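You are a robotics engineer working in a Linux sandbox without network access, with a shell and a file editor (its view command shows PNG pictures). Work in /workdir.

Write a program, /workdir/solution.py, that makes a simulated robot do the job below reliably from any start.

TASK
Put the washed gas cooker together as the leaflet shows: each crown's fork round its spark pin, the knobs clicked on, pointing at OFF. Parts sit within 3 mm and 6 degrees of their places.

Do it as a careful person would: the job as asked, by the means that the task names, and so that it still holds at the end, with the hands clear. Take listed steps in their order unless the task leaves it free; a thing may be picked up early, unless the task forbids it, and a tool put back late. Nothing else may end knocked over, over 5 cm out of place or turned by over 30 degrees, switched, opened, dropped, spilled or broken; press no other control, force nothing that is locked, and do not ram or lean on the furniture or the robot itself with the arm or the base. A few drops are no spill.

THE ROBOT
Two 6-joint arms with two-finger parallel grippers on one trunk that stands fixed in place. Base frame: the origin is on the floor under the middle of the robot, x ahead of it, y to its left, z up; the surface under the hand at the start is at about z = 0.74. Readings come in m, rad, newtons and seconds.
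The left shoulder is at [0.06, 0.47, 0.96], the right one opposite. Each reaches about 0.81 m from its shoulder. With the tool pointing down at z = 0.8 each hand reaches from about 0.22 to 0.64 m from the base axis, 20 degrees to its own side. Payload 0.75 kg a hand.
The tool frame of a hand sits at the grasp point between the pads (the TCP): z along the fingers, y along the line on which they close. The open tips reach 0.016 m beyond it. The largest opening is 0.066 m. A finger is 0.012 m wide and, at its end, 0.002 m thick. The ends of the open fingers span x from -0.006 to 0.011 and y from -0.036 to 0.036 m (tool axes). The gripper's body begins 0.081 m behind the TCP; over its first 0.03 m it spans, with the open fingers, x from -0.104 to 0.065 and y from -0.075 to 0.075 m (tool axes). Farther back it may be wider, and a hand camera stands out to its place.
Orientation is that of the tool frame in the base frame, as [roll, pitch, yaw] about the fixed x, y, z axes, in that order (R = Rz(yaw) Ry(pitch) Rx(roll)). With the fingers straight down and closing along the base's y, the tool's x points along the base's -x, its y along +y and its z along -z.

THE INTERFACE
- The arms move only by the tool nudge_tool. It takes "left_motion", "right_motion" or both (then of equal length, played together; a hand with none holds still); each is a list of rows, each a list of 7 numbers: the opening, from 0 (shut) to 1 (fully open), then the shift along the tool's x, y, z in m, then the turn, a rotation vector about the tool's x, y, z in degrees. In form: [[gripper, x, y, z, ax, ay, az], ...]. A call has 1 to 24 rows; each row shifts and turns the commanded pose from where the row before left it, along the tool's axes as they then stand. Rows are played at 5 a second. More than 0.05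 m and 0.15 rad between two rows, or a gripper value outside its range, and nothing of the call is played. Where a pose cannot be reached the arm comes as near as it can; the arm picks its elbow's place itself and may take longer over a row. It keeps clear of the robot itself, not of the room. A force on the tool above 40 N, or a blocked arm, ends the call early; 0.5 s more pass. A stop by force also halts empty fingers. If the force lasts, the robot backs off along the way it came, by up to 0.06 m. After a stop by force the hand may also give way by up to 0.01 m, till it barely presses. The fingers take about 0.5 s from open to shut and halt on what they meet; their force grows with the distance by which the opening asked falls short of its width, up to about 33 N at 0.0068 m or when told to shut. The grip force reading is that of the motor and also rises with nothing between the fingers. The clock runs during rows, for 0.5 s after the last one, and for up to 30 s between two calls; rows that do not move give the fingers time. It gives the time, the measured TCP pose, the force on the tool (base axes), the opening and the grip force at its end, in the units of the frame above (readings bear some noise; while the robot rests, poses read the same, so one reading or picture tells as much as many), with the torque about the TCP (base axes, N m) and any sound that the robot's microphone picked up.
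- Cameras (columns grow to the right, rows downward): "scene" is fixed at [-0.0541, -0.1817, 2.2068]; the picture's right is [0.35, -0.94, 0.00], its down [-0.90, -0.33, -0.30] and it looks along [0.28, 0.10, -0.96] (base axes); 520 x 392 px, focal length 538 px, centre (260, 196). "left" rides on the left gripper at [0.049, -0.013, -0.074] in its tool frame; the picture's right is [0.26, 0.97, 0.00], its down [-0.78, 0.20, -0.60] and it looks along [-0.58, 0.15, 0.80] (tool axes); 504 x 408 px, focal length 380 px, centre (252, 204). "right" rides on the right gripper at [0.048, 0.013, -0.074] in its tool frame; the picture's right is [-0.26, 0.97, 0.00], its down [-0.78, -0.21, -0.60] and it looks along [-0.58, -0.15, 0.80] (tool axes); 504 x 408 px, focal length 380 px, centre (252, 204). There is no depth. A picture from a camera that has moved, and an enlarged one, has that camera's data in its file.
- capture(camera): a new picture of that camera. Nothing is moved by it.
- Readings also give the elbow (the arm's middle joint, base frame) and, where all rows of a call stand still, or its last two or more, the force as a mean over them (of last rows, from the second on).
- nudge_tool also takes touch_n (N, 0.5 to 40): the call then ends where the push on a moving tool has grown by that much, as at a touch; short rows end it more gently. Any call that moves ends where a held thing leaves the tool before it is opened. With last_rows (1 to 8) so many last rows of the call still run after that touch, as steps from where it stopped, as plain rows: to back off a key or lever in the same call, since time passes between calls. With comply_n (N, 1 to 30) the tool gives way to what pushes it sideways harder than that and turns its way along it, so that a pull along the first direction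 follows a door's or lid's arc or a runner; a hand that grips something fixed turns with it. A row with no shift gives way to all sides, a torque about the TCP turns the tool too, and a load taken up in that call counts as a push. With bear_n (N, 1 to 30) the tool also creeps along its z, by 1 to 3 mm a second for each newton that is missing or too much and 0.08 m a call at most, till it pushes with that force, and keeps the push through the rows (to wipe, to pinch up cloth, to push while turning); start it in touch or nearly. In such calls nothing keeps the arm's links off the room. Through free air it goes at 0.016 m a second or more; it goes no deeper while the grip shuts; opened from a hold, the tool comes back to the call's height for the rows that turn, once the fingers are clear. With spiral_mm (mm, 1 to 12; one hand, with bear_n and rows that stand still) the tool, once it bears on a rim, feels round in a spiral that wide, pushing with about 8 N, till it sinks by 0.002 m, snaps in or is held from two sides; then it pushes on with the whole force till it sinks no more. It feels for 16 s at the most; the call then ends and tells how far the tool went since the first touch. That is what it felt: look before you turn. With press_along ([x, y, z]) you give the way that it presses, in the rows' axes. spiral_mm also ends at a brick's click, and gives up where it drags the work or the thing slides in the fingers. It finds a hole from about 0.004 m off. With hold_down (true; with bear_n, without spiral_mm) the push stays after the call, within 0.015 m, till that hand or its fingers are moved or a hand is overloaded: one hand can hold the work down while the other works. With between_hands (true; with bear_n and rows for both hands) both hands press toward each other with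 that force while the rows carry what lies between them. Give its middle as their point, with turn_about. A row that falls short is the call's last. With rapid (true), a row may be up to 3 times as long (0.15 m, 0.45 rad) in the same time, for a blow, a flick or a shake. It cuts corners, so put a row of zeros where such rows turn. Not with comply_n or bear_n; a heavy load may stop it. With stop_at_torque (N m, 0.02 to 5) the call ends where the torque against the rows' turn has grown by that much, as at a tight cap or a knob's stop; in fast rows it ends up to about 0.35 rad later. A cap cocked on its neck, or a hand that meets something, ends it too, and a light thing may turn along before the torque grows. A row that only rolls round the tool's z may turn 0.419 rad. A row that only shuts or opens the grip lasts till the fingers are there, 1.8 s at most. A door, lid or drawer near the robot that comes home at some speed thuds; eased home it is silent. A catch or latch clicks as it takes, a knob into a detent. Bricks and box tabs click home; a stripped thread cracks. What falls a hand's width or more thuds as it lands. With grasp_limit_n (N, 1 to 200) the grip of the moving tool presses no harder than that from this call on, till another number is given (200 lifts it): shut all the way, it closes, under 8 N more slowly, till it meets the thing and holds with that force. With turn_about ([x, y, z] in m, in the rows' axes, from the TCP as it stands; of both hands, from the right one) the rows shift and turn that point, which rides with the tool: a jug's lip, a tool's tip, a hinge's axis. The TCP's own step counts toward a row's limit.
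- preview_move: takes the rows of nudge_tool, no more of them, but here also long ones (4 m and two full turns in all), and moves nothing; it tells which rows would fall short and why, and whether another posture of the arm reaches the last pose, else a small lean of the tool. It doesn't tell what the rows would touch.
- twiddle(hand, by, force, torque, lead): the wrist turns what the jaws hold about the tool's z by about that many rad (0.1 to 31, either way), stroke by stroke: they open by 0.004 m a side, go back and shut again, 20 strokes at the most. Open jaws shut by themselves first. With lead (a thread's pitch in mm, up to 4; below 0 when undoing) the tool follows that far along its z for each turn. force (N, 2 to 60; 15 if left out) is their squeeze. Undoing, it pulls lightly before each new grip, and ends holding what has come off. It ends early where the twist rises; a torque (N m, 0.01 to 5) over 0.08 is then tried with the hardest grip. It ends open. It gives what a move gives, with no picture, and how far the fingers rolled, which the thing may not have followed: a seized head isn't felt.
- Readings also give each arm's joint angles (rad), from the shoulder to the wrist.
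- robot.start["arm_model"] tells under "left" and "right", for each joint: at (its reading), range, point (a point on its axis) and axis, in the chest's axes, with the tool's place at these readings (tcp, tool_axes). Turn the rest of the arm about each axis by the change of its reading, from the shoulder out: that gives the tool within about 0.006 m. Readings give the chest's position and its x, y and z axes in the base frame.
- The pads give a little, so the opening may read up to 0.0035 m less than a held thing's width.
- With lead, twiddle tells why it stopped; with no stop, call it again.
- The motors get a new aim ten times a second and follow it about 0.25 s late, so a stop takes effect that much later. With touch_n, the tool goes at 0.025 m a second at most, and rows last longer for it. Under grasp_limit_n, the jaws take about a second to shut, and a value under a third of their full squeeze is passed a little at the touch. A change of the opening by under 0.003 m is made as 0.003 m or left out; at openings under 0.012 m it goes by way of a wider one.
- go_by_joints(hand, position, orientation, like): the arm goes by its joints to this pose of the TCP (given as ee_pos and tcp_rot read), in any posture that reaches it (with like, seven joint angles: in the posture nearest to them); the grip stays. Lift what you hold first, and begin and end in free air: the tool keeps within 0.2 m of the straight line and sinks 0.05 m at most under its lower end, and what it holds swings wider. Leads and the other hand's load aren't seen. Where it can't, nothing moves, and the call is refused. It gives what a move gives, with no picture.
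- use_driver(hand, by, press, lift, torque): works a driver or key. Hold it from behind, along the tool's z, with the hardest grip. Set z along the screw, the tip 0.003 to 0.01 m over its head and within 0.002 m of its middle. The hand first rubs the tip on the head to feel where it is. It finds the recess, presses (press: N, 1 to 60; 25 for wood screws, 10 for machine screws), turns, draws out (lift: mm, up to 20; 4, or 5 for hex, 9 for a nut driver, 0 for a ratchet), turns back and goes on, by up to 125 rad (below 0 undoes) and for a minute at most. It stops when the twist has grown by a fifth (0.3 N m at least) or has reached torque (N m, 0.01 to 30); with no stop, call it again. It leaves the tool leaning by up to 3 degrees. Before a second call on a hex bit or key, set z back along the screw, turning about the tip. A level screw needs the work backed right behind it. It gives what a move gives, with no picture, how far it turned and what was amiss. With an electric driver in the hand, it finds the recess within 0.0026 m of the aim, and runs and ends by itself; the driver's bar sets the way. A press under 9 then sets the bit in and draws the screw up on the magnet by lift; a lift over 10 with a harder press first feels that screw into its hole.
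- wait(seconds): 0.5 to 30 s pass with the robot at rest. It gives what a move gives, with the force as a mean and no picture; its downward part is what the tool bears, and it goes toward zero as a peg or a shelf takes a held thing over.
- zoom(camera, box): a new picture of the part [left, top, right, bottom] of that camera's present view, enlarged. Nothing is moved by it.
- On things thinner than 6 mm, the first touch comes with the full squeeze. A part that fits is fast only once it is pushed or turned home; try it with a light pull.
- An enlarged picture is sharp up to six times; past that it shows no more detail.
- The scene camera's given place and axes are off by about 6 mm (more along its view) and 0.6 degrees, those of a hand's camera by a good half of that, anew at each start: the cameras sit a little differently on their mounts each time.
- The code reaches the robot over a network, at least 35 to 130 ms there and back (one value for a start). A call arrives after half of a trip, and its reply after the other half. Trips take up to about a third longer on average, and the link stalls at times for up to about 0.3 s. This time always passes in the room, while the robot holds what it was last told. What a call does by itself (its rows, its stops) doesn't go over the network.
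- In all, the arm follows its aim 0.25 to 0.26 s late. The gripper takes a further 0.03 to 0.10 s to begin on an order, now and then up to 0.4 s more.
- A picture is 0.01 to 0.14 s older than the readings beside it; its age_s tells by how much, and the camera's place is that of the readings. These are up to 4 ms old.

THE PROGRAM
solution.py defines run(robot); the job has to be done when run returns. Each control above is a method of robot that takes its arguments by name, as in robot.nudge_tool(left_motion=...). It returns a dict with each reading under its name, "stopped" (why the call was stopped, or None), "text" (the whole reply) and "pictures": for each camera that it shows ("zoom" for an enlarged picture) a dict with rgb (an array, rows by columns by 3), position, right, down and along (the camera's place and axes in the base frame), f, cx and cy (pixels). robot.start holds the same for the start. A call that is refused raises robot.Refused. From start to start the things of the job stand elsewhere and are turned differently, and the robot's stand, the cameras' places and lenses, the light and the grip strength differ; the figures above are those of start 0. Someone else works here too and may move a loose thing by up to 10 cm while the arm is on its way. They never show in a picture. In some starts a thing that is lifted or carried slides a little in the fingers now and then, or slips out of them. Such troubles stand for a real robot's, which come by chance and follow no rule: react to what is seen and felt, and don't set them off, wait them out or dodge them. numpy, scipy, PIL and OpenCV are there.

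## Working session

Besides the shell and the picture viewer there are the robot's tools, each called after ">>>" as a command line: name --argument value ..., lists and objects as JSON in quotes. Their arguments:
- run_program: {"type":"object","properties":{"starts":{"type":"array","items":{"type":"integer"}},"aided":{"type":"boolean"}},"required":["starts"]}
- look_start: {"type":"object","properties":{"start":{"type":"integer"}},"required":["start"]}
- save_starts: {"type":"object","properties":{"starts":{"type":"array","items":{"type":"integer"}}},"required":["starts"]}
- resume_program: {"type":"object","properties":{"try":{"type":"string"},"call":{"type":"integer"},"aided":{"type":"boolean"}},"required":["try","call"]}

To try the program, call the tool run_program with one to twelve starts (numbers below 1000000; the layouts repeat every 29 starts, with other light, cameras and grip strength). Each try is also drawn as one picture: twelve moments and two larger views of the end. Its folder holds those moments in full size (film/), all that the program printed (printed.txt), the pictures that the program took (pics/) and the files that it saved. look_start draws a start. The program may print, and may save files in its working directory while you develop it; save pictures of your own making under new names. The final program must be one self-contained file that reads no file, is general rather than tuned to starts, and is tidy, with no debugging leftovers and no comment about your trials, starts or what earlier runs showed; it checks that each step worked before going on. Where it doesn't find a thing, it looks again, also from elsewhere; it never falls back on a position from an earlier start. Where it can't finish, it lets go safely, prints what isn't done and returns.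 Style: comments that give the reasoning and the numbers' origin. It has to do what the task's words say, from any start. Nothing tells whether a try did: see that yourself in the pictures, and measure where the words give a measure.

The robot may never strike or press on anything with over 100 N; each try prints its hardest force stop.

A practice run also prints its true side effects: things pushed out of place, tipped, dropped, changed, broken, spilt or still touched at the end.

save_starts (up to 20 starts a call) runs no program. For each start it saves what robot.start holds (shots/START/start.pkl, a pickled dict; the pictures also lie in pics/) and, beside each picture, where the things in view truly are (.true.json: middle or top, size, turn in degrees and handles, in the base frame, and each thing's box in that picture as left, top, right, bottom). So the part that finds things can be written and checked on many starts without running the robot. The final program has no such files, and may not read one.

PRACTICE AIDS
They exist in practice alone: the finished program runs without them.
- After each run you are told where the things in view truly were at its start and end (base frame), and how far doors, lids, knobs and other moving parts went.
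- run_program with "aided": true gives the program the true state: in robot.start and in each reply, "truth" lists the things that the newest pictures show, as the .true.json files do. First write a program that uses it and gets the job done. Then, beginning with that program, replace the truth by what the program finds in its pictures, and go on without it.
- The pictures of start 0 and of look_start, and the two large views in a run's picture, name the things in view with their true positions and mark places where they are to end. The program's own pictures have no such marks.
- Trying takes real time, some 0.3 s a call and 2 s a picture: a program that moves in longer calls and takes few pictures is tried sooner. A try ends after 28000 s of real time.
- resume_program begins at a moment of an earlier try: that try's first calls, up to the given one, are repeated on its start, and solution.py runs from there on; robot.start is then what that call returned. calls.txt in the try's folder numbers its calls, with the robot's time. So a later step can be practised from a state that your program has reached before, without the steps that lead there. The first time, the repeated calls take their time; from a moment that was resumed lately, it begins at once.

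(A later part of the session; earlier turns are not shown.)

```bash
cd /workdir/dev; wc -l src/*.py; cat build.sh; cat src/32_parts.py
```

```text
   120 src/00_head.py
   188 src/20_vision.py
    83 src/25_solids.py
    83 src/30_things.py
   209 src/32_parts.py
   278 src/35_arm.py
    92 src/40_calib.py
   149 src/50_survey.py
   233 src/55_room.py
   334 src/60_hand.py
   281 src/70_job.py
  2050 total
#!/bin/bash
cd /workdir
if [ "$1" = final ]; then cat dev/src/*.py | grep -v '#DBG$' > solution.py; else cat dev/src/*.py dev/dbg.py "$@" > solution.py; fi
python -m py_compile solution.py && wc -l solution.py
# ---------------------------------------------------------------- the loose parts

# How far a part may be from where it is expected: standing on a flat top, and lying anyhow.
STANDING = np.r_[5 * MM, 5 * MM, 2 * MM, 0.5 * DEG, 0.5 * DEG, 5 * DEG]
ANYHOW = np.r_[5 * MM, 5 * MM, 5 * MM, 8 * DEG, 8 * DEG, 8 * DEG]


class Grip:
    """A way to take a part; sizes are given in mm. The fingers open by `spare` more than `width`,
    and close with their tips `height` over its foot and `back` from its axis. Leaning, their edge
    dips at its rear end, so they go up and ahead by `lift` times the lean's sine.
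    A grip with a `cost` is the less sure one; a `makeshift` is good for fetching but not for seating.
    With no width, the shut fingers come down `aside` of the part, to shove it."""

    def __init__(self, width, height, lift=0.0, back=0.0, aside=0.0, spare=18.0,
                 headings=None, cost=0.0, makeshift=False):
        self.width, self.height, self.lift, self.back, self.aside = np.array([width, height, lift, back, aside]) * MM
        self.opening = min(FULL_OPENING, self.width + spare * MM) if width else 0.0
        self.headings, self.cost, self.makeshift = headings, cost, makeshift

    def pose(self, heading, lean):
        """The hand's pose in the part's frame."""
        axes, lift = hand_axes(heading, lean), self.lift * np.sin(lean)
        return frame(rot_z(heading) @ (lift - self.back, self.aside, self.height + lift) - axes @ TIP, axes)


def shoves(radius, height):
    """Ways to shove a round part, from its side or from more behind; the shut tips reach 4 mm from their middle."""
    return [Grip(0, height, lift=2.5, back=(radius + 7) * np.cos(angle), aside=(radius + 7) * np.sin(angle))
            for angle in np.array([-85, -72, -60, -45, 45, 60, 72, 85]) * DEG]


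class Part:
    """A loose part. Its frame lies at the middle of its foot, with x along the fork
    or the knob's mark. The first `round_solids` of its solids look alike at any yaw.

    period     the yaw after which it repeats itself, 0 if it is round
    rise       the height of its foot over the cooker's top when it is seated
    sink       how far it goes down from first meeting its seat until it is home
    foot       the radius that it stands on
    easy_lean  the hand's lean up to which it is seated without trouble
    plain      the share of its outline that must fit for it to count as seen
    askew      how far it may sit rolled or turned between the pads
    peek       how far beyond its seat it is first held, for the camera to see that seat
    slack      the yaw from its seat that is accepted: 6 degrees less the measuring error
    tilts      at which it is looked for after a fall; on its spigot and rim, a crown leans by up to 34 degrees
    """
    size, period, round_solids, easy_lean, shoves = None, 2 * np.pi, 1, 30 * DEG, ()
    plain, askew, peek, slack = 0.4, 3 * DEG, 0.0, 4.5 * DEG
    tilts = np.array([10, 22, 34]) * DEG

    def __init__(self):
        self.pose, self.last_seen, self.home = None, None, None
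        self.measured, self.seated = False, False
        self.seatings, self.troubles, self.shunned = 0, 0, []
        self.outline = solid_outline(self.solids)
        self.hulls = [hull for solid in self.solids for hull in solid.hulls()]
        self.corners = np.vstack(self.hulls)
        self.radius, self.height = np.hypot(*self.corners[:, :2].T).max(), self.corners[:, 2].max()
        self.name = f"{self.size} {self.kind}" if self.size else self.kind

    def lose(self):
        if self.pose is not None:
            self.last_seen, self.pose, self.measured, self.seated = self.pose[:3, 3], None, False, False

    def posts(self):
        """Upright cylinders (x, y, radius, top) that enclose the part."""
        return np.array([[*self.pose[:2, 3], self.radius, apply(self.pose, self.corners)[:, 2].max()]])

    def in_the_way(self, points):
        """Whether points of the hand (last axis but one) would meet the part where they should not."""
        return np.zeros(points.shape[:-2], bool)

    def locate(self, view, guess, reach, spread, trusted=False):
        """Find the part, at any yaw, within `reach` of a guessed pose. A `trusted` guess
        keeps its yaw unless the part has been moved or plainly shows another."""
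        scale = view.scale(guess)
        blur = max(1.0, round(0.7 * MM * scale))
        centred = solid_outline(self.solids[:self.round_solids])
        guesses = grid(guess, reach, blur / scale)
        pose = guesses[view.match(centred, guesses, blur).argmax()]
        pose = view.fit(centred, pose, spread, reaches=(4, 3, 2)).pose
        if self.period:
            keys = solid_outline(self.solids[self.round_solids:], self.solids[:self.round_solids])
            turns = np.arange(0, self.period, 3 * DEG)
            # A few points of a mostly hidden fork match well by chance, so their number counts too.
            turned = [pose @ level(yaw=turn) for turn in turns]
            counts = [len(keys(inv(each)[:3] @ view.camera[:, 3])[0]) for each in turned]
            scores = np.array([view.match(keys, [each], blur)[0] for each in turned]) * np.sqrt(counts)
            # A plain fork scores about 2; where it is hidden or faint, lettering can score 1 more than it.
            if trusted and norm((pose - guess)[:2, 3]) < 12 * MM:
                scores += 1.3 * np.exp(-0.5 * (wrap(turns, self.period) / (15 * DEG)) ** 2)
            pose = turned[np.argmax(scores)]
        return view.fit(self.outline, self.right_way_round(view, pose), spread)

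    def locate_fallen(self, view, place, reach):
        """Find the part within `reach` of a place, tipped over or lying on something up to 3 cm high."""
        centred, middle, peaks = solid_outline(self.solids[:self.round_solids]), frame(UP * self.height / 2), []
        sight = unit(view.camera[:3, 3] - place)
        for tilt, heading, nearer in itertools.product(self.tilts, np.arange(12) * 30 * DEG, (0, 20 * MM)):
            pose = level(place + nearer * sight, heading) @ middle @ frame(axes=rot_y(tilt)) @ inv(middle)
            guesses = grid(pose, reach, 3 / view.scale(pose))
            scores = view.match(centred, guesses, 2.5)
            peaks.append((scores.max(), guesses[scores.argmax()]))
        peaks.sort(key=lambda peak: -peak[0])
        return max((self.locate(view, pose, 2 * MM, ANYHOW) for _, pose in peaks[:8]), key=lambda fit: fit.merit)

    def right_way_round(self, view, pose):
        """Settle what the outline alone leaves open."""
        return pose

    def sits_on(self, seat):
        """Once down, a part is held within 1 mm. Caught on a rim, it is 4 mm aside or up,
        or tilts by 7 degrees or more. The limits lie between the two."""
        off = inv(seat) @ self.pose
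        say('  OFF SEAT', T6(off)[:5], self.turn_from(seat, self.pose) / DEG)  #DBG
        return self.within_limits(norm(off[:2, 3]) / (2.7 * MM), off[2, 3] / (3.5 * MM),
                                  tilt_of(off) / (4.5 * DEG), self.turn_from(seat, self.pose) / self.slack)

    def within_limits(self, *shares):
        """A small fault that stays the same however often the part is seated lies in the measuring."""
        return max(np.abs(shares)) < np.clip(0.8 + 0.2 * self.seatings, 1, 1.6)

    def turn_from(self, a, b):
        """The least yaw that takes the part from one pose to looking as in another."""
        return wrap(yaw_of(b) - yaw_of(a), self.period) if self.period else 0.0


class Crown(Part):
    kind, round_solids = "crown", 2
    # Round the pin the fork has under 6 degrees of play; beside it, it would be over 15 off.
    slack = 9 * DEG
    # It has nearly the colour of the cooker's top.
    plain = 0.3
    # Its 9 mm spigot goes into the socket.
    sink, rise = 9 * MM, 7.6 * MM

    def __init__(self, size):
        radius, hole = {"small": (21, 5.8), "medium": (25, 7.3), "large": (29, 8.8)}[size]
        self.size, self.foot = size, BORE[size]
        self.solids = [Drum(radius - 0.45, 14, 21, radius - 8.2, crease=True), Drum(radius, 9, 14, hole, crease=True),
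                       Block((radius - 1, 4.2, 9), (radius + 11, 7.2, 14), 0.5, step=1.2),
                       Block((radius - 1, -7.2, 9), (radius + 11, -4.2, 14), 0.5, step=1.2)]
        # Along its whole wall, which leaves room to slide; or else higher up, at worst just over the fork.
        self.grips = [Grip(2 * radius, 6, lift=3), Grip(2 * radius, 11, cost=1),
                      Grip(2 * radius, 15.5, lift=5, cost=4, makeshift=True)]
        self.shoves = shoves(radius, 10)
        super().__init__()

    def posts(self):
        body, fork = self.solids[1].radius, apply(self.pose, (self.radius - 6 * MM, 0, 14 * MM))
        return np.array([[*self.pose[:2, 3], body, super().posts()[0, 3]], [*fork[:2], 9.5 * MM, fork[2]]])

    def in_the_way(self, points):
        """The fingers keep a millimetre off the fork."""
        x, y, z = np.moveaxis(points, -1, 0)
        return ((x > 0) & (x < self.radius + 2 * MM) & (abs(y) < 8.5 * MM) & (z < 15 * MM)).any(-1)


class Cap(Part):
    kind, period = "cap", 0
    # Its spigot goes into the recess in the crown's top.
    sink, rise = 7.5 * MM, 21.1 * MM

    def __init__(self, size):
        radius = {"small": 21.5, "medium": 25.5, "large": 29.5}[size]
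        self.size, self.foot = size, (radius - 9.5) * MM
        self.solids = [Drum(radius, 6.5, 11, bevel=0.7)]
        # With the tips 3 mm below its rim; opened less, the fingers get into tighter places.
        self.grips = [Grip(2 * radius, 3.5, lift=2.5), Grip(2 * radius, 3.5, lift=2.5, spare=8, cost=2, makeshift=True)]
        self.shoves = shoves(radius, 4.5)
        super().__init__()


class Support(Part):
    kind, period, foot, easy_lean, askew = "pot support", np.pi / 2, 60 * MM, 25 * DEG, 0.5 * DEG
    # Its ring goes round the dish, with the prongs on the diagonals as in the leaflet.
    sink, rise = DISH_HEIGHT, 1 * MM
    solids = [Drum(59.6, 0, 11, RING_BORE / MM, 0.3, crease=True),
              *(Block(low, (64, 2.25, 45), 1.1, yaw * DEG, 3.7, crease=True) for yaw in (45, 135, 225, 315)
                for low in ((55.5, -2.25, 1), (34.2, -2.25, 39)))]
    # By the inner end of the nearest prong, as close to its middle as can be.
    grips = [Grip(4.5, 32, back=42, headings=(45, 135, 225, 315))]


class Knob(Part):
    kind, foot, easy_lean, peek = "knob", 16 * MM, 15 * DEG, 18 * MM
    sink, rise = 13 * MM, 2.5 * MM
    solids = [Drum(16, 0, 12, bevel=0.7, crease=True), Block((-15.2, -5.7, 12), (15.2, 5.7, 25.5), 2.3, step=1.5),
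              Block((2.3, -1.25, 25.5), (13.4, 1.25, 25.9), step=1.0)]
    # By its ridge, just over the disc, which then bears the push onto the stem; the fingers open
    # too little to get beside the disc. Or else by the disc.
    grips = [Grip(11.4, 14, lift=3, spare=14, headings=(0, 180)), Grip(32, 3.5, lift=2.5, cost=0.5, makeshift=True)]
    shoves, clicked = shoves(16, 5), False
    # It may also lie on its side.
    tilts = np.array([15, 35, 90]) * DEG

    def sits_on(self, seat):
        """A knob that has clicked is on its stem, so it only has to be still there and point at OFF."""
        say('  OFF SEAT', T6(inv(seat) @ self.pose))  #DBG
        return self.clicked and self.within_limits(norm((self.pose - seat)[:3, 3]) / (8 * MM),
                                                   self.turn_from(seat, self.pose) / self.slack)

    def right_way_round(self, view, pose):
        """The ridge looks alike from both ends but for its white mark."""
        mark = line((4 * MM, 0, 26 * MM), (12 * MM, 0, 26 * MM), 9)[0]
        return max((pose, pose @ level(yaw=np.pi)), key=lambda each: view.brightness(apply(each, mark)))
```

```bash
cd /workdir/dev; cat src/60_hand.py
```

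```text
# ---------------------------------------------------------------- taking and putting

# At 40 mm a row the hand trails and cuts corners by up to 2 cm; at 12 mm, by half as much.
# A load goes slowly and low, so that it would neither fall far nor tumble if it slipped out.
Pace = collections.namedtuple("Pace", "step clearance berth")
BRISK, GENTLE = Pace(40 * MM, 35 * MM, 30 * MM), Pace(12 * MM, 23 * MM, 18 * MM)
# From here in the grasp's frame the camera sees a part whole, beyond the fingertips.
VIEWPOINT = frame((10 * MM, 0, -55 * MM))


class Hand(Arm):
    """An arm at work in the room. `part` is what it holds, and `held` that part's pose in the hand."""

    def __init__(self, robot, side):
        super().__init__(robot, side)
        self.room, self.part, self.held, self.parked = None, None, None, False
        self.opening, self.cooker = FULL_OPENING, None

    def travel(self, goal):
        """Take the hand to a pose: straight up, over what stands between, and straight down."""
        if self.parked:
            self.settle()
        pace = GENTLE if self.part else BRISK
        points, poses = self.hull(self.width), self.path(goal, 0.8 * pace.step)
        if self.part:
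            points = np.vstack([points, apply(self.held, self.part.corners)])
            poses = paced(self.detour(poses), pace.step)
        heights = np.array(poses)[:, 2, 3]
        needed = heights + pace.clearance - self.room.headroom(
            np.array([apply(pose, points) for pose in poses]), pace.berth, self.part)
        least = np.minimum(heights, heights[[0, -1]].min()) if self.part else heights
        # The arm trails by more than a row, so it rises two rows early and sinks two rows late.
        over = [shifted(pose, UP * (max(least[k], *needed[max(0, k - 2):k + 3]) - heights[k]))
                for k, pose in enumerate(poses)]
        self.parked = False
        self.follow(paced(poses[:1] + over[:1] * 2 + over + over[-1:] * 2 + [goal], pace.step)[1:])

    def detour(self, poses):
        """Bend a path so that the load passes over flat ground, rather than over other things."""
        def bent(width, peak):
            shifts = np.outer(np.interp(np.linspace(0, 1, len(poses)), (0, peak, 1), (0, width, 0)), aside)
            return [shifted(pose, shift) for pose, shift in zip(poses, shifts)]

        def risk(path):
            track = (np.array(path) @ self.held)[:, :3, 3]
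            track[:, 2] = self.room.floor(track)
            below = -self.room.headroom(track[:, None], self.part.radius + 10 * MM, self.part)
            # Flat ground counts like a thing of 5 mm, and ground where it could not stand like one of 25 mm.
            risks = below + np.where(self.room.is_free(track, self.part, 2 * MM), 5 * MM, 25 * MM)
            return np.hypot(*np.diff(track[:, :2], axis=0).T) @ risks[1:]

        aside = np.cross(UP, unit((poses[-1] - poses[0])[:3, 3]))
        paths = [bent(width, peak) for width in np.arange(-8, 9) * 20 * MM for peak in (0.25, 0.5, 0.75)]
        strain = max(2.0, *map(self.strain, poses))
        for path in sorted(paths, key=risk):
            if max(map(self.strain, path)) <= strain < np.inf:
                say('  detour', round(max(norm((a - b)[:3, 3]) for a, b in zip(path, poses)) / MM), round(risk(poses) * 1e3, 1), round(risk(path) * 1e3, 1))  #DBG
                return path
        say('  detour none', strain)  #DBG
        return poses

    def park(self):
        if not self.parked:
            self.travel(self.actual(self.forward(PARKED)))
            self.parked = True

    def overlook(self, aim, distance, turn=0.0, lean=0.0):
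        """A pose from which the camera shows a place, leaning as much more as the arm needs; or None."""
        heading = np.arctan2(*(aim - self.shoulder)[1::-1]) + self.sign * turn
        for more in np.arange(0, 45, 5) * DEG:
            axes = hand_axes(heading, lean + more)
            # The camera looks across the fingers, so what it shows lies off their line.
            pose = frame(aim - axes @ (-0.3 * distance, 0, distance - 30 * MM), axes)
            is_clear = self.room.headroom(apply(pose, self.hull(FULL_OPENING)), BRISK.berth) > 30 * MM
            if is_clear and np.isfinite(self.strain(pose)):
                return pose
        return None

    def find_cooker(self):
        """Look for the cooker from so high that the middle of the table is in one picture."""
        self.travel(self.overlook(np.array([0.4, -self.sign * 0.1, self.room.table]), 0.45))
        keep('scout', self.look())  #DBG
        return cooker_in(self.look())

    def go_to_view(self, grasp):
        """Drawing back along the fingers, as far as the room demands, keeps the part in the picture."""
        for back in np.arange(0, 121, 5) * MM:
            pose = grasp @ VIEWPOINT @ frame((0, 0, -back))
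            if self.room.headroom(apply(pose, self.hull(self.opening)), 12 * MM) > 20 * MM:
                break
        self.travel(pose)

    def find(self, part, reach):
        """Measure a part that lies within `reach` of where it is thought to be."""
        view = self.look()
        standing, tilted = (part.locate(view, guess, reach, spread, trusted=True) for guess, spread in (
            (level(part.pose[:3, 3], yaw_of(part.pose)), STANDING), (part.pose, ANYHOW)))
        # With its tilt left free a model always fits a little better.
        found = tilted if tilted.hits > 1.2 * standing.hits else standing
        note('find' if found is standing else 'findT', part, found, part.pose, view)  #DBG
        if found.share < part.plain:
            raise Trouble("it is not where it was")
        turn = yaw_of(part.pose) + part.turn_from(part.pose, found.pose) - yaw_of(found.pose)
        part.pose, part.measured = found.pose @ level(yaw=turn), True

    def reach(self, part, move):
        """Come down to a part that has just been measured."""
        grasp = level(part.pose[:3, 3], yaw_of(part.pose)) @ move.grasp
        for height in (35 * MM, 20 * MM):
            self.steer(shifted(grasp, UP * height))
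        short = self.descend(TIP, apply(grasp, TIP), 0.0, 1.5 * MM)
        say('  at grasp', T6(inv(grasp) @ self.pose), 'tip', (apply(self.pose, TIP) - apply(grasp, TIP)) / MM, self.force)  #DBG
        # Any higher, the pads would get too little of a cap's rim.
        if short > 4 * MM:
            raise Trouble("the hand came down on something")

    def shove(self, part, move):
        """Shove a part along with shut fingers. The soft waist trails, so the way is made up bit by bit."""
        self.set_grip(0)
        self.reach(part, move)
        end = apply(move.target @ move.grasp, TIP)
        for _ in range(6):
            lack = end - apply(self.pose, TIP)
            say('    shove', lack / MM, self.force)  #DBG
            if norm(lack) > 3 * MM:
                self.turn_joints(self.level_turns(TIP, unit(lack) * min(norm(lack), 12 * MM)))
        part.pose = move.target
        self.rise()
        self.let_go()

    def rake(self, part, move):
        """Put the held ring round a part, draw it along just over the table, and put the ring away."""
        stroke, shift = move.draw
        self.lower(move.target, 2 * MM)
        self.follow([shifted(self.pose, stroke * share) for share in np.linspace(0, 1, 13)[1:]])
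        say('  raked', T6(inv(shifted(move.target, stroke)) @ self.pose @ self.held), self.force)  #DBG
        part.pose, part.measured = shifted(part.pose, shift), False
        self.rise()
        self.empty()

    def take(self, part, move):
        """Close on a part and lift it a little."""
        self.reach(part, move)
        # Closing centres it and sets it square to the pads; shift and swing along them remain.
        off = to_twist(frame(-TIP) @ inv(self.pose) @ part.pose @ move.grasp @ frame(TIP)) * (1, 0, 1, 0, 1, 0)
        # Tips that bear on something (friction reads up to 9 N) would scrape over it.
        if self.force[2] > 9:
            self.settle()
        self.set_grip(0)
        say('  width', round(self.width / MM, 1), move.grip.width / MM)  #DBG
        # The pads give by up to 3.5 mm.
        if not move.grip.width - 3.7 * MM < self.width < move.grip.width + 3 * MM:
            raise Trouble("the fingers did not close on it")
        self.part, self.held = part, frame(TIP) @ from_twist(off) @ frame(-TIP) @ inv(move.grasp)
        self.rise()
        self.look_at_load()

    def rise(self):
        """Go straight up by enough to clear a socket or a stem."""
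        self.follow([shifted(self.pose, UP * height) for height in np.arange(3, 34, 10) * MM])

    def look_at_load(self):
        """Measure the part in the fingers. Returns the view, with that part masked out."""
        part, view = self.part, self.look()
        camera, view.camera = view.camera, self.mount
        # It may have slid or swung between the pads.
        guesses = [frame(TIP + (x, 0, z), rot_y(swing)) @ frame(-TIP) @ self.held
                   for swing in np.arange(-24, 25, 4) * DEG
                   for x in np.arange(-8, 8.1) * MM for z in np.arange(-10, 10.1, 2) * MM]
        play = np.r_[2 * MM, part.askew * 40 * MM, 2 * MM, part.askew, 3 * DEG, part.askew]
        stayed, *slid = (view.fit(part.outline, start, spread_at(frame(-TIP) @ start, play)) for start in (
            self.held, *(guesses[k] for k in np.argsort(-view.match(part.outline, guesses, 2.0))[:3])))
        # Some pose always fits a little better by chance, so the farther it is, the better it has to fit.
        found = max(stayed, *slid, key=lambda fit: fit.hits / (1 + (fit is not stayed) * (
            0.1 + 0.6 * norm(to_twist(inv(self.held) @ fit.pose)[3:]))))
        note('held', part, found, self.held, view)  #DBG
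        # In the fingers' shadow, less of it shows.
        if found.share < 0.7 * part.plain:
            raise Trouble("it is not seen in the fingers")
        self.held = found.pose
        for hull in part.hulls:
            view.hide(apply(self.held, hull))
        view.camera = camera
        return view

    def sight_cooker(self, view, without):
        """If the cooker shows in a view, note its pose as this arm has to reckon it just now."""
        self.room.hide_parts(view, [without])
        found = self.room.calibration.update(self, view, cooker_outline(self.room.sizes))
        cooker = self.actual(view.reading) @ self.mount @ inv(view.camera) @ self.room.cooker
        note('cooker', None, Fit(self.room.cooker, 0, found.hits, found.share), cooker, view, cooker_outline(self.room.sizes))  #DBG
        if found.good:
            self.cooker = cooker

    def bring(self, target, height):
        """Hold the part level, `height` over a pose."""
        self.steer(shifted(target, UP * height) @ inv(self.held), self.held[:3, 3])

    def let_go(self):
        """Open, and draw back to where the part can be seen."""
        if self.part:
            self.part.pose, self.part = self.pose @ self.held, None
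        grasp = self.pose
        self.settle()
        self.set_grip(self.opening)
        say('  opened', (self.pose - grasp)[:3, 3] / MM)  #DBG
        self.rise()
        self.go_to_view(grasp)

    def lower(self, target, end):
        """Take the part to a pose, and down until it is `end` over it or touches."""
        self.travel(shifted(target, UP * 40 * MM) @ inv(self.held))
        self.bring(target, 20 * MM)
        if self.descend(self.held[:3, 3], target[:3, 3], end, 4 * MM) > 10 * MM:
            raise Trouble("it cannot be set down here")

    def set_down(self, target):
        """Aim 3 mm too low, as heights are no surer than that, and let go."""
        self.lower(target, -3 * MM)
        self.let_go()

    def empty(self):
        """After trouble: put down what is still in the fingers, and get clear."""
        def cost(target):
            pose = target @ inv(self.held)
            return self.strain(pose) + 5 * (self.room.headroom(apply(pose, hull), 8 * MM, self.part) < 0)

        hull = self.hull(self.opening)
        spots = self.room.spots(self.part, [self.shoulder], self.pose[:3, 3]) if self.part else []
        while spots and self.part and self.width > 2 * MM:
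            target = min((level(spots[0], yaw) for yaw in HEADINGS), key=cost)
            spots = spots[1:]
            if np.isfinite(cost(target)):
                with contextlib.suppress(Trouble):
                    return self.set_down(target)
        if not self.parked:
            self.let_go()

    def seat(self, move):
        """Put the part on its seat, guided by the cooker as it shows round the part, and check it."""
        part, self.cooker = self.part, self.room.cooker
        home = part.home @ level(yaw=yaw_of(move.target) - yaw_of(self.cooker))
        self.travel(shifted(move.target, UP * (part.sink + 35 * MM)) @ inv(self.held) @ frame((-part.peek, 0, 0)))
        for _ in range(2):
            self.sight_cooker(self.look_at_load(), part)
            if self.stretch(self.cooker @ home @ inv(self.held)) > STRETCH:
                raise Trouble("it has swung in the fingers too far to reach its seat")
            for height in (22 * MM, 14 * MM):
                self.bring(self.cooker @ home, part.sink + height)
            self.descend(self.held[:3, 3], apply(self.cooker @ home, UP * part.sink), 9 * MM, 2 * MM)
            self.sight_cooker(self.look_at_load(), part)
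            say('  hover', T6(inv(self.cooker @ home) @ self.pose @ self.held))  #DBG
            if norm(to_twist(inv(self.cooker @ home) @ self.pose @ self.held)[3:]) > 3 * DEG:
                self.bring(self.cooker @ home, part.sink + 12 * MM)
            self.heard = ""
            if self.insert(self.cooker @ home):
                break
            self.rise()
        else:
            raise Trouble("it does not go into its seat")
        if isinstance(part, Knob):
            part.clicked = self.click()
        say('  end', T6(inv(self.cooker @ home) @ self.pose @ self.held))  #DBG
        self.let_go()
        part.seatings += 1
        self.check(part)

    def insert(self, target):
        """Let the part down to its target. Returns whether it has found the way in."""
        def off():
            return (self.pose @ self.held - target)[:3, 3]

        # Places and heights are good to 2 or 3 mm.
        part, mouth = self.part, apply(target, UP * self.part.sink)
        self.descend(self.held[:3, 3], mouth, 2 * MM, 0.7 * MM)
        say('  mouth', T6(inv(target) @ self.pose @ self.held))  #DBG
        if norm(off()[:2]) > 6 * MM:
            return False
        if isinstance(part, Support):
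            # It finds its own way down the dish's slope.
            self.descend(self.held[:3, 3], mouth, -part.sink, 2 * MM)
            return True
        # The others have under 1 mm of play. They feel for it in growing circles, with the command
        # kept up to 7 mm below them. That presses with 9 N at most; at 20 N they would no longer slide.
        lead = min(7 * MM, 9.0 * self.slopes(self.held[:3, 3])[2, 1] ** 2 / STIFFNESS[1])
        commanded = self.pose[2, 3]
        for turn in range(9):
            down = max(0, commanded - self.pose[2, 3] + lead)
            self.stir(self.held[:3, 3], (3 + turn) * MM, down)
            commanded -= down
            say('    stir', T6(inv(target) @ self.pose @ self.held), self.force)  #DBG
            if turn in (3, 6) and off()[2] > 0.6 * part.sink:
                # It may have slid in the fingers, and be in already.
                self.look_at_load()
            if off()[2] < 0.6 * part.sink:
                break
        else:
            return False
        # It is in; let it down the rest of the way, until it bears.
        for _ in range(4):
            if off()[2] > 2 * MM and self.force[2] < 9:
                self.move([shifted(self.command, -UP * min(off()[2], 4 * MM))])
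                say('    sink', T6(inv(target) @ self.pose @ self.held), self.force)  #DBG
        # Letting go does no harm within twice the measuring error; the check then tells the rest.
        return max(norm(off()[:2]), off()[2]) < 5.6 * MM

    def click(self):
        """Press ever harder until a snap is heard. Such a fit takes up to 25 N, and friction adds to the reading."""
        self.settle()
        for _ in range(14):
            if "snap" not in self.heard and norm(self.force) < 34:
                self.push(self.held[:3, 3], 4.0)
                say('  press', self.force, (self.pose @ self.held)[:3, 3] / MM, self.heard)  #DBG
        self.settle()
        return "snap" in self.heard

    def check(self, part):
        """Measure a part against the cooker, and note whether it sits on its seat."""
        view, seat = self.look(), self.room.seat(part)
        seat = seat @ level(yaw=yaw_of(part.pose) - yaw_of(seat) - part.turn_from(seat, part.pose))
        found = max(view.fit(part.outline, seat, ANYHOW), part.locate(view, part.pose, 4 * MM, ANYHOW),
                    key=lambda fit: fit.hits)
        note('check', part, found, part.pose, view)  #DBG
        part.seated = False
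        if found.share > part.plain:
            part.pose, in_view = found.pose, inv(view.camera) @ found.pose
            self.sight_cooker(view, None)
            # Blur narrows it, so that it may seem up to 3 % too far; but it cannot lie below its seat.
            ray = view.camera[:3, :3] @ in_view[:3, 3]
            sunk = np.clip((seat - view.camera @ in_view)[2, 3] / -ray[2], 0, 0.03)
            part.pose = shifted(view.camera @ in_view, -sunk * ray)
            part.seated = part.sits_on(self.room.seat(part))
```

```bash
cd /workdir/dev; cat src/70_job.py
```

```text
# ---------------------------------------------------------------- the job

# Views of the cooker that tell an arm's errors apart: how far to the arm's own side of the
# cooker's middle, from how far, and the hand's turn and lean in degrees.
CALIBRATION_VIEWS = ((0.12, 0.2, 0, -10), (0.15, 0.14, 0, 0), (0.15, 0.14, -80, 0),
                     (0.15, 0.14, 80, 0), (0.0, 0.14, 0, 20), (0.08, 0.12, -30, 0))
# A hand's camera takes in some 25 by 15 cm from 22 cm away.
SEARCH_PLACES = [np.array(place) for place in itertools.product((0.25, 0.39, 0.53, 0.67), np.arange(-0.6, 0.61, 0.2))]
# Three parts take up to a dozen moves and looks; the rest is for trouble.
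MOVES_PER_STEP, TROUBLES_PER_PART = 40, 8


class Job:
    def __init__(self, robot):
        self.hands = [Hand(robot, side) for side in ("left", "right")]
        # A fit to a picture that shows next to nothing may fail numerically; another look mends that too.
        self.mishaps = (Trouble, robot.Refused, ValueError, cv2.error)
        self.scene, self.calibration = Scene(robot), Calibration(self.hands)
        self.parts = ([kind(size) for kind in (Crown, Cap) for size in SIZES]
                      + [kind() for kind in (Support, Knob) for _ in BURNERS])
        self.room = Room(self.calibration, self.parts)
        for hand in self.hands:
            hand.room = self.room

    def park(self, but=None):
        for hand in self.hands:
            if hand is not but:
                hand.park()

    def calibration_views(self, hand):
        self.park(but=hand)
        views = []
        for aside, distance, turn, lean in CALIBRATION_VIEWS:
            aim = apply(self.room.cooker, (-30 * MM, 0, 0))
            aim[1] = np.clip(aim[1] - hand.sign * aside, -0.3, 0.3)
            pose = hand.overlook(aim, distance, turn * DEG, lean * DEG)
            if pose is not None:
                hand.travel(pose)
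                views.append(hand.picture())
        mounts = [find_mount(hand, view) for view in views]
        say('  mounts', [(round(m.share, 2), (m.pose[:3, 3] / MM).round(1).tolist()) for m in mounts])  #DBG
        hand.mount = max(mounts, key=lambda fit: fit.hits).pose
        return [hand.prepared(view) for view in views]

    def calibrate(self, scout):
        """Find the cooker with `scout`, the fixed camera or a hand, and calibrate all three by it."""
        for hand in self.hands:
            hand.settle()
        self.park()
        self.calibration.restart(scout.find_cooker())
        self.park()
        self.scene.map(self.room)
        views = [(hand, k, view) for hand in self.hands for k, view in enumerate(self.calibration_views(hand))]
        for hand, k, view in views:
            self.calibration.update(hand, view, cooker_outline(self.room.sizes), wide=k < 4)
        # Each burner has the socket whose rims fit best, and no two are alike.
        hits = np.array([[sum(view.fit(lambda eye: joined(socket_edges(y, size, eye)), self.room.cooker,
                                       [0.5 * MM] * 3 + [1e-4] * 3, reaches=(3, 2, 2)).hits for _, _, view in views)
                          for size in SIZES] for y in BURNERS])
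        order = max(itertools.permutations(range(3)), key=lambda order: hits[range(3), order].sum())
        self.room.sizes = [SIZES[k] for k in order]
        # A second pass starts near the answer, and has the sockets to go by.
        self.calibration.forget()
        fits = [self.calibration.update(hand, view, cooker_outline(self.room.sizes)) for hand, _, view in views]
        say('  sizes', self.room.sizes, hits.round().tolist(), [round(f.share, 2) for f in fits])  #DBG
        if sum(fit.good for fit in fits) <= len(fits) / 2:
            raise Trouble("the hands do not see the cooker where it seemed to be")
        self.calibration.anchor()
        self.park()
        self.scene.align(self.room)

    def survey(self):
        """With the fixed camera, see which parts have left their places, and look for those."""
        self.park()
        candidates = self.scene.map(self.room)

        def is_at(part, place, is_ring):
            # This camera's places are good to 1 cm, and the middles of two parts are at least 32 mm apart.
            return (part.pose is not None and isinstance(part, Support) == is_ring
                    and norm(part.pose[:2, 3] - place) < 25 * MM)

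        for part in self.parts:
            if part.pose is not None and not self.room.on_cooker(part.pose[:3, 3]):
                if not any(is_at(part, *candidate) for candidate in candidates):
                    part.lose()
        for place, is_ring in candidates:
            missing = [part for part in self.parts if part.pose is None and isinstance(part, Support) == is_ring]
            if missing and not any(is_at(part, place, is_ring) for part in self.parts):
                guess = level((*place, self.room.floor(place)))
                view = self.scene.zoom(guess, 85 * MM)
                keep('zoom', view, guess)  #DBG
                self.identify(view, guess, missing, STANDING * (1, 1, 0.2, 0.2, 0.2, 1))

    def identify(self, view, guess, missing, spread):
        """If one of the missing parts shows near a guessed pose, enter it there."""
        free = view.free.copy()
        if not self.room.on_cooker(guess[:3, 3]):
            view.hide(apply(self.room.cooker, COOKER_BOX))
        kinds = {part.name: part for part in missing}.values()
        fits = {part: part.locate(view, guess, 12 * MM, spread) for part in kinds}
        say('  blob', guess[:2, 3] / MM, [(p.name[0] + p.name[-3:], round(f.share, 2), round(f.merit)) for p, f in fits.items()])  #DBG
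        part = max(fits, key=lambda part: fits[part].merit)
        if fits[part].merit > 10:
            part.pose = fits[part].pose
            note('seen', part, fits[part], guess, view)  #DBG
        view.free, view.fields = free, {}

    def visit(self, place, distance, turn=0.0):
        """Bring the nearer hand's camera over a place. Returns that hand, or None if it cannot get there."""
        aim = np.r_[place, self.room.floor(place)]
        hand = min(self.hands, key=lambda hand: norm(aim - hand.shoulder))
        pose = hand.overlook(aim, distance, turn)
        if pose is None:
            return None
        self.park(but=hand)
        hand.grip, hand.opening = 1.0, FULL_OPENING
        hand.travel(pose)
        return hand

    def search(self, part):
        """Look for a part with the hands' cameras, first where it was last seen."""
        last = part.last_seen[:2] if part.last_seen is not None else self.room.cooker[:2, 3]
        for place in [last] + sorted(SEARCH_PLACES, key=lambda place: norm(place - last)):
            hand = self.visit(place, 0.18)
            if hand is None:
                continue
            view = hand.look()
            self.room.hide_parts(view)
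            keep('search', view, part.name)  #DBG
            for guess in likely_poses(view, part, self.room):
                others = [each for each in self.parts if each.pose is None and each is not part]
                self.identify(view, guess, others + [part], ANYHOW)
                if part.pose is not None:
                    return
        raise Trouble("it was not found")

    def assign(self, part):
        """Crowns and caps go by size. Supports and knobs go where they have least far to go."""
        def home(y):
            return level((STEM_X * isinstance(part, Knob), y, part.rise))

        def cost(each, y):
            # One that is at a seat already keeps it.
            far = norm((self.room.cooker @ home(y) - each.pose)[:2, 3]) if each.pose is not None else 1.0
            return far ** 2 - (far < each.radius + 10 * MM)

        if part.size:
            part.home = home(BURNERS[self.room.sizes.index(part.size)])
        else:
            parts = [each for each in self.parts if each.name == part.name]
            order = min(itertools.permutations(BURNERS), key=lambda order: sum(map(cost, parts, order)))
            part.home = home(order[parts.index(part)])
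        if isinstance(part, Cap):
            # The crown's play in its socket is about as large as the error in measuring it.
            crown = next(each for each in self.parts if isinstance(each, Crown) and each.size == part.size)
            part.home[:2, 3] = (part.home + inv(self.room.cooker) @ crown.pose)[:2, 3] / 2

    def advance(self, part):
        """Take a part one move nearer to its seat."""
        if part.pose is None:
            self.search(part)
        self.assign(part)
        move, final = plan(self.room, self.hands, part)
        hand, thing, grip = move.arm, move.part, move.grip
        say(part.name, hand.side, 'final' if final else 'relay', f'cost {move.cost:.1f} lean {np.arccos(-move.grasp[2, 2]) / DEG:.0f} grip {[*thing.grips, *thing.shoves].index(move.grip)} t={hand.reply["time"]:.0f}', 'RAKE' * (thing is not part))  #DBG
        self.park(but=hand)
        hand.opening = grip.opening or FULL_OPENING
        hand.grip = hand.opening / FULL_OPENING
        expected, aimed, measured = thing.pose, thing.pose @ move.grasp, thing.measured
        hand.go_to_view(aimed)
        hand.find(thing, 20 * MM)
        # A plan made on a rough sighting is made anew; if it turns out much otherwise, so is the view.
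        moved, turned = norm((thing.pose - expected)[:2, 3]), abs(thing.turn_from(expected, thing.pose))
        if not measured or moved > 10 * MM or turned > 8 * DEG:
            move, final = plan(self.room, self.hands, part)
            change = to_twist(inv(aimed) @ move.part.pose @ move.grasp)
            say('  anew', move.arm.side, final, f'cost {move.cost:.1f} lean {np.arccos(-move.grasp[2, 2]) / DEG:.0f}', norm(change[3:]) / DEG)  #DBG
            is_near = norm(change[:3]) <= 12 * MM and norm(change[3:]) <= 16 * DEG
            if not (move.arm is hand and move.grip is grip and is_near):
                return
        if grip in part.shoves:
            hand.shove(part, move)
            hand.find(part, 20 * MM)
            return
        hand.take(thing, move)
        if thing is not part:
            hand.rake(part, move)
        elif not final:
            hand.set_down(move.target)
            hand.find(part, 12 * MM)
        else:
            hand.seat(move)
            if not part.seated:
                self.confirm(part)

    def confirm(self, part):
        """Look at a part on its seat again. Only what looks amiss from two sides is taken up anew."""
        for turn in (0.0, -50 * DEG):
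            hand = self.visit(self.room.seat(part)[:2, 3], 0.14, turn)
            if hand:
                hand.check(part)
            if part.seated:
                break

    def recover(self, part):
        """Free the hands, and look afresh for the part that gave trouble."""
        for hand in self.hands:
            hand.empty()
        self.park()
        part.lose()
        # A second trouble may come from the fixed camera's mistake.
        if part.troubles % 2:
            self.survey()

    def step(self, parts):
        """Seat some parts, then confirm each, as a later move may have knocked it. Returns whether they all sit."""
        def urgency(part):
            # Loose parts come first; one that keeps giving trouble lets the others pass, which may clear its way.
            return (1, part.pose[1, 3]) if part.seated else (0, part.troubles // 3)

        sure, troubled = [], None
        for _ in range(MOVES_PER_STEP):
            waiting = [part for part in parts if part not in sure and part.troubles < TROUBLES_PER_PART]
            if not waiting:
                break
            part = troubled or min(waiting, key=urgency)
            try:
                if troubled:
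                    self.recover(part)
                    troubled = None
                elif part.seated:
                    self.confirm(part)
                    sure += [part] if part.seated else []
                else:
                    sure = []
                    self.advance(part)
            except self.mishaps as trouble:
                print(f"{part.name}: {trouble}")
                say('TROUBLE', part.name, trouble if isinstance(trouble, Trouble) else _tb.format_exc())  #DBG
                troubled = part
                part.troubles += 1
                part.shunned += [hand.pose for hand in self.hands if not hand.parked]
        return len(sure) == len(parts)

    def finish(self):
        """Leave the hands empty and clear, and tell what is not done."""
        for _ in range(3):
            with contextlib.suppress(*self.mishaps):
                for hand in self.hands:
                    hand.empty()
                self.park()
                break
        for part in self.parts:
            if not part.seated:
                print(f"Not done: a {part.name} is not on its seat.")

    def work(self):
        for scout in (self.scene, *self.hands, self.scene):
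            try:
                self.calibrate(scout)
                self.survey()
                break
            except self.mishaps as trouble:
                print(trouble)
        else:
            return
        # The leaflet's four steps, and a last look at all that the caps do not cover.
        for first, last in ((0, 3), (3, 6), (6, 9), (9, 12), (3, 12)):
            if not self.step(self.parts[first:last]):
                return


def run(robot):
    job = Job(robot)
    try:
        job.work()
    except Exception as error:
        # Whatever it was, nothing may be left hanging in the fingers.
        print(f"Stopped early: {error!r}")
        say('TROUBLE crash', _tb.format_exc())  #DBG
    job.finish()
```

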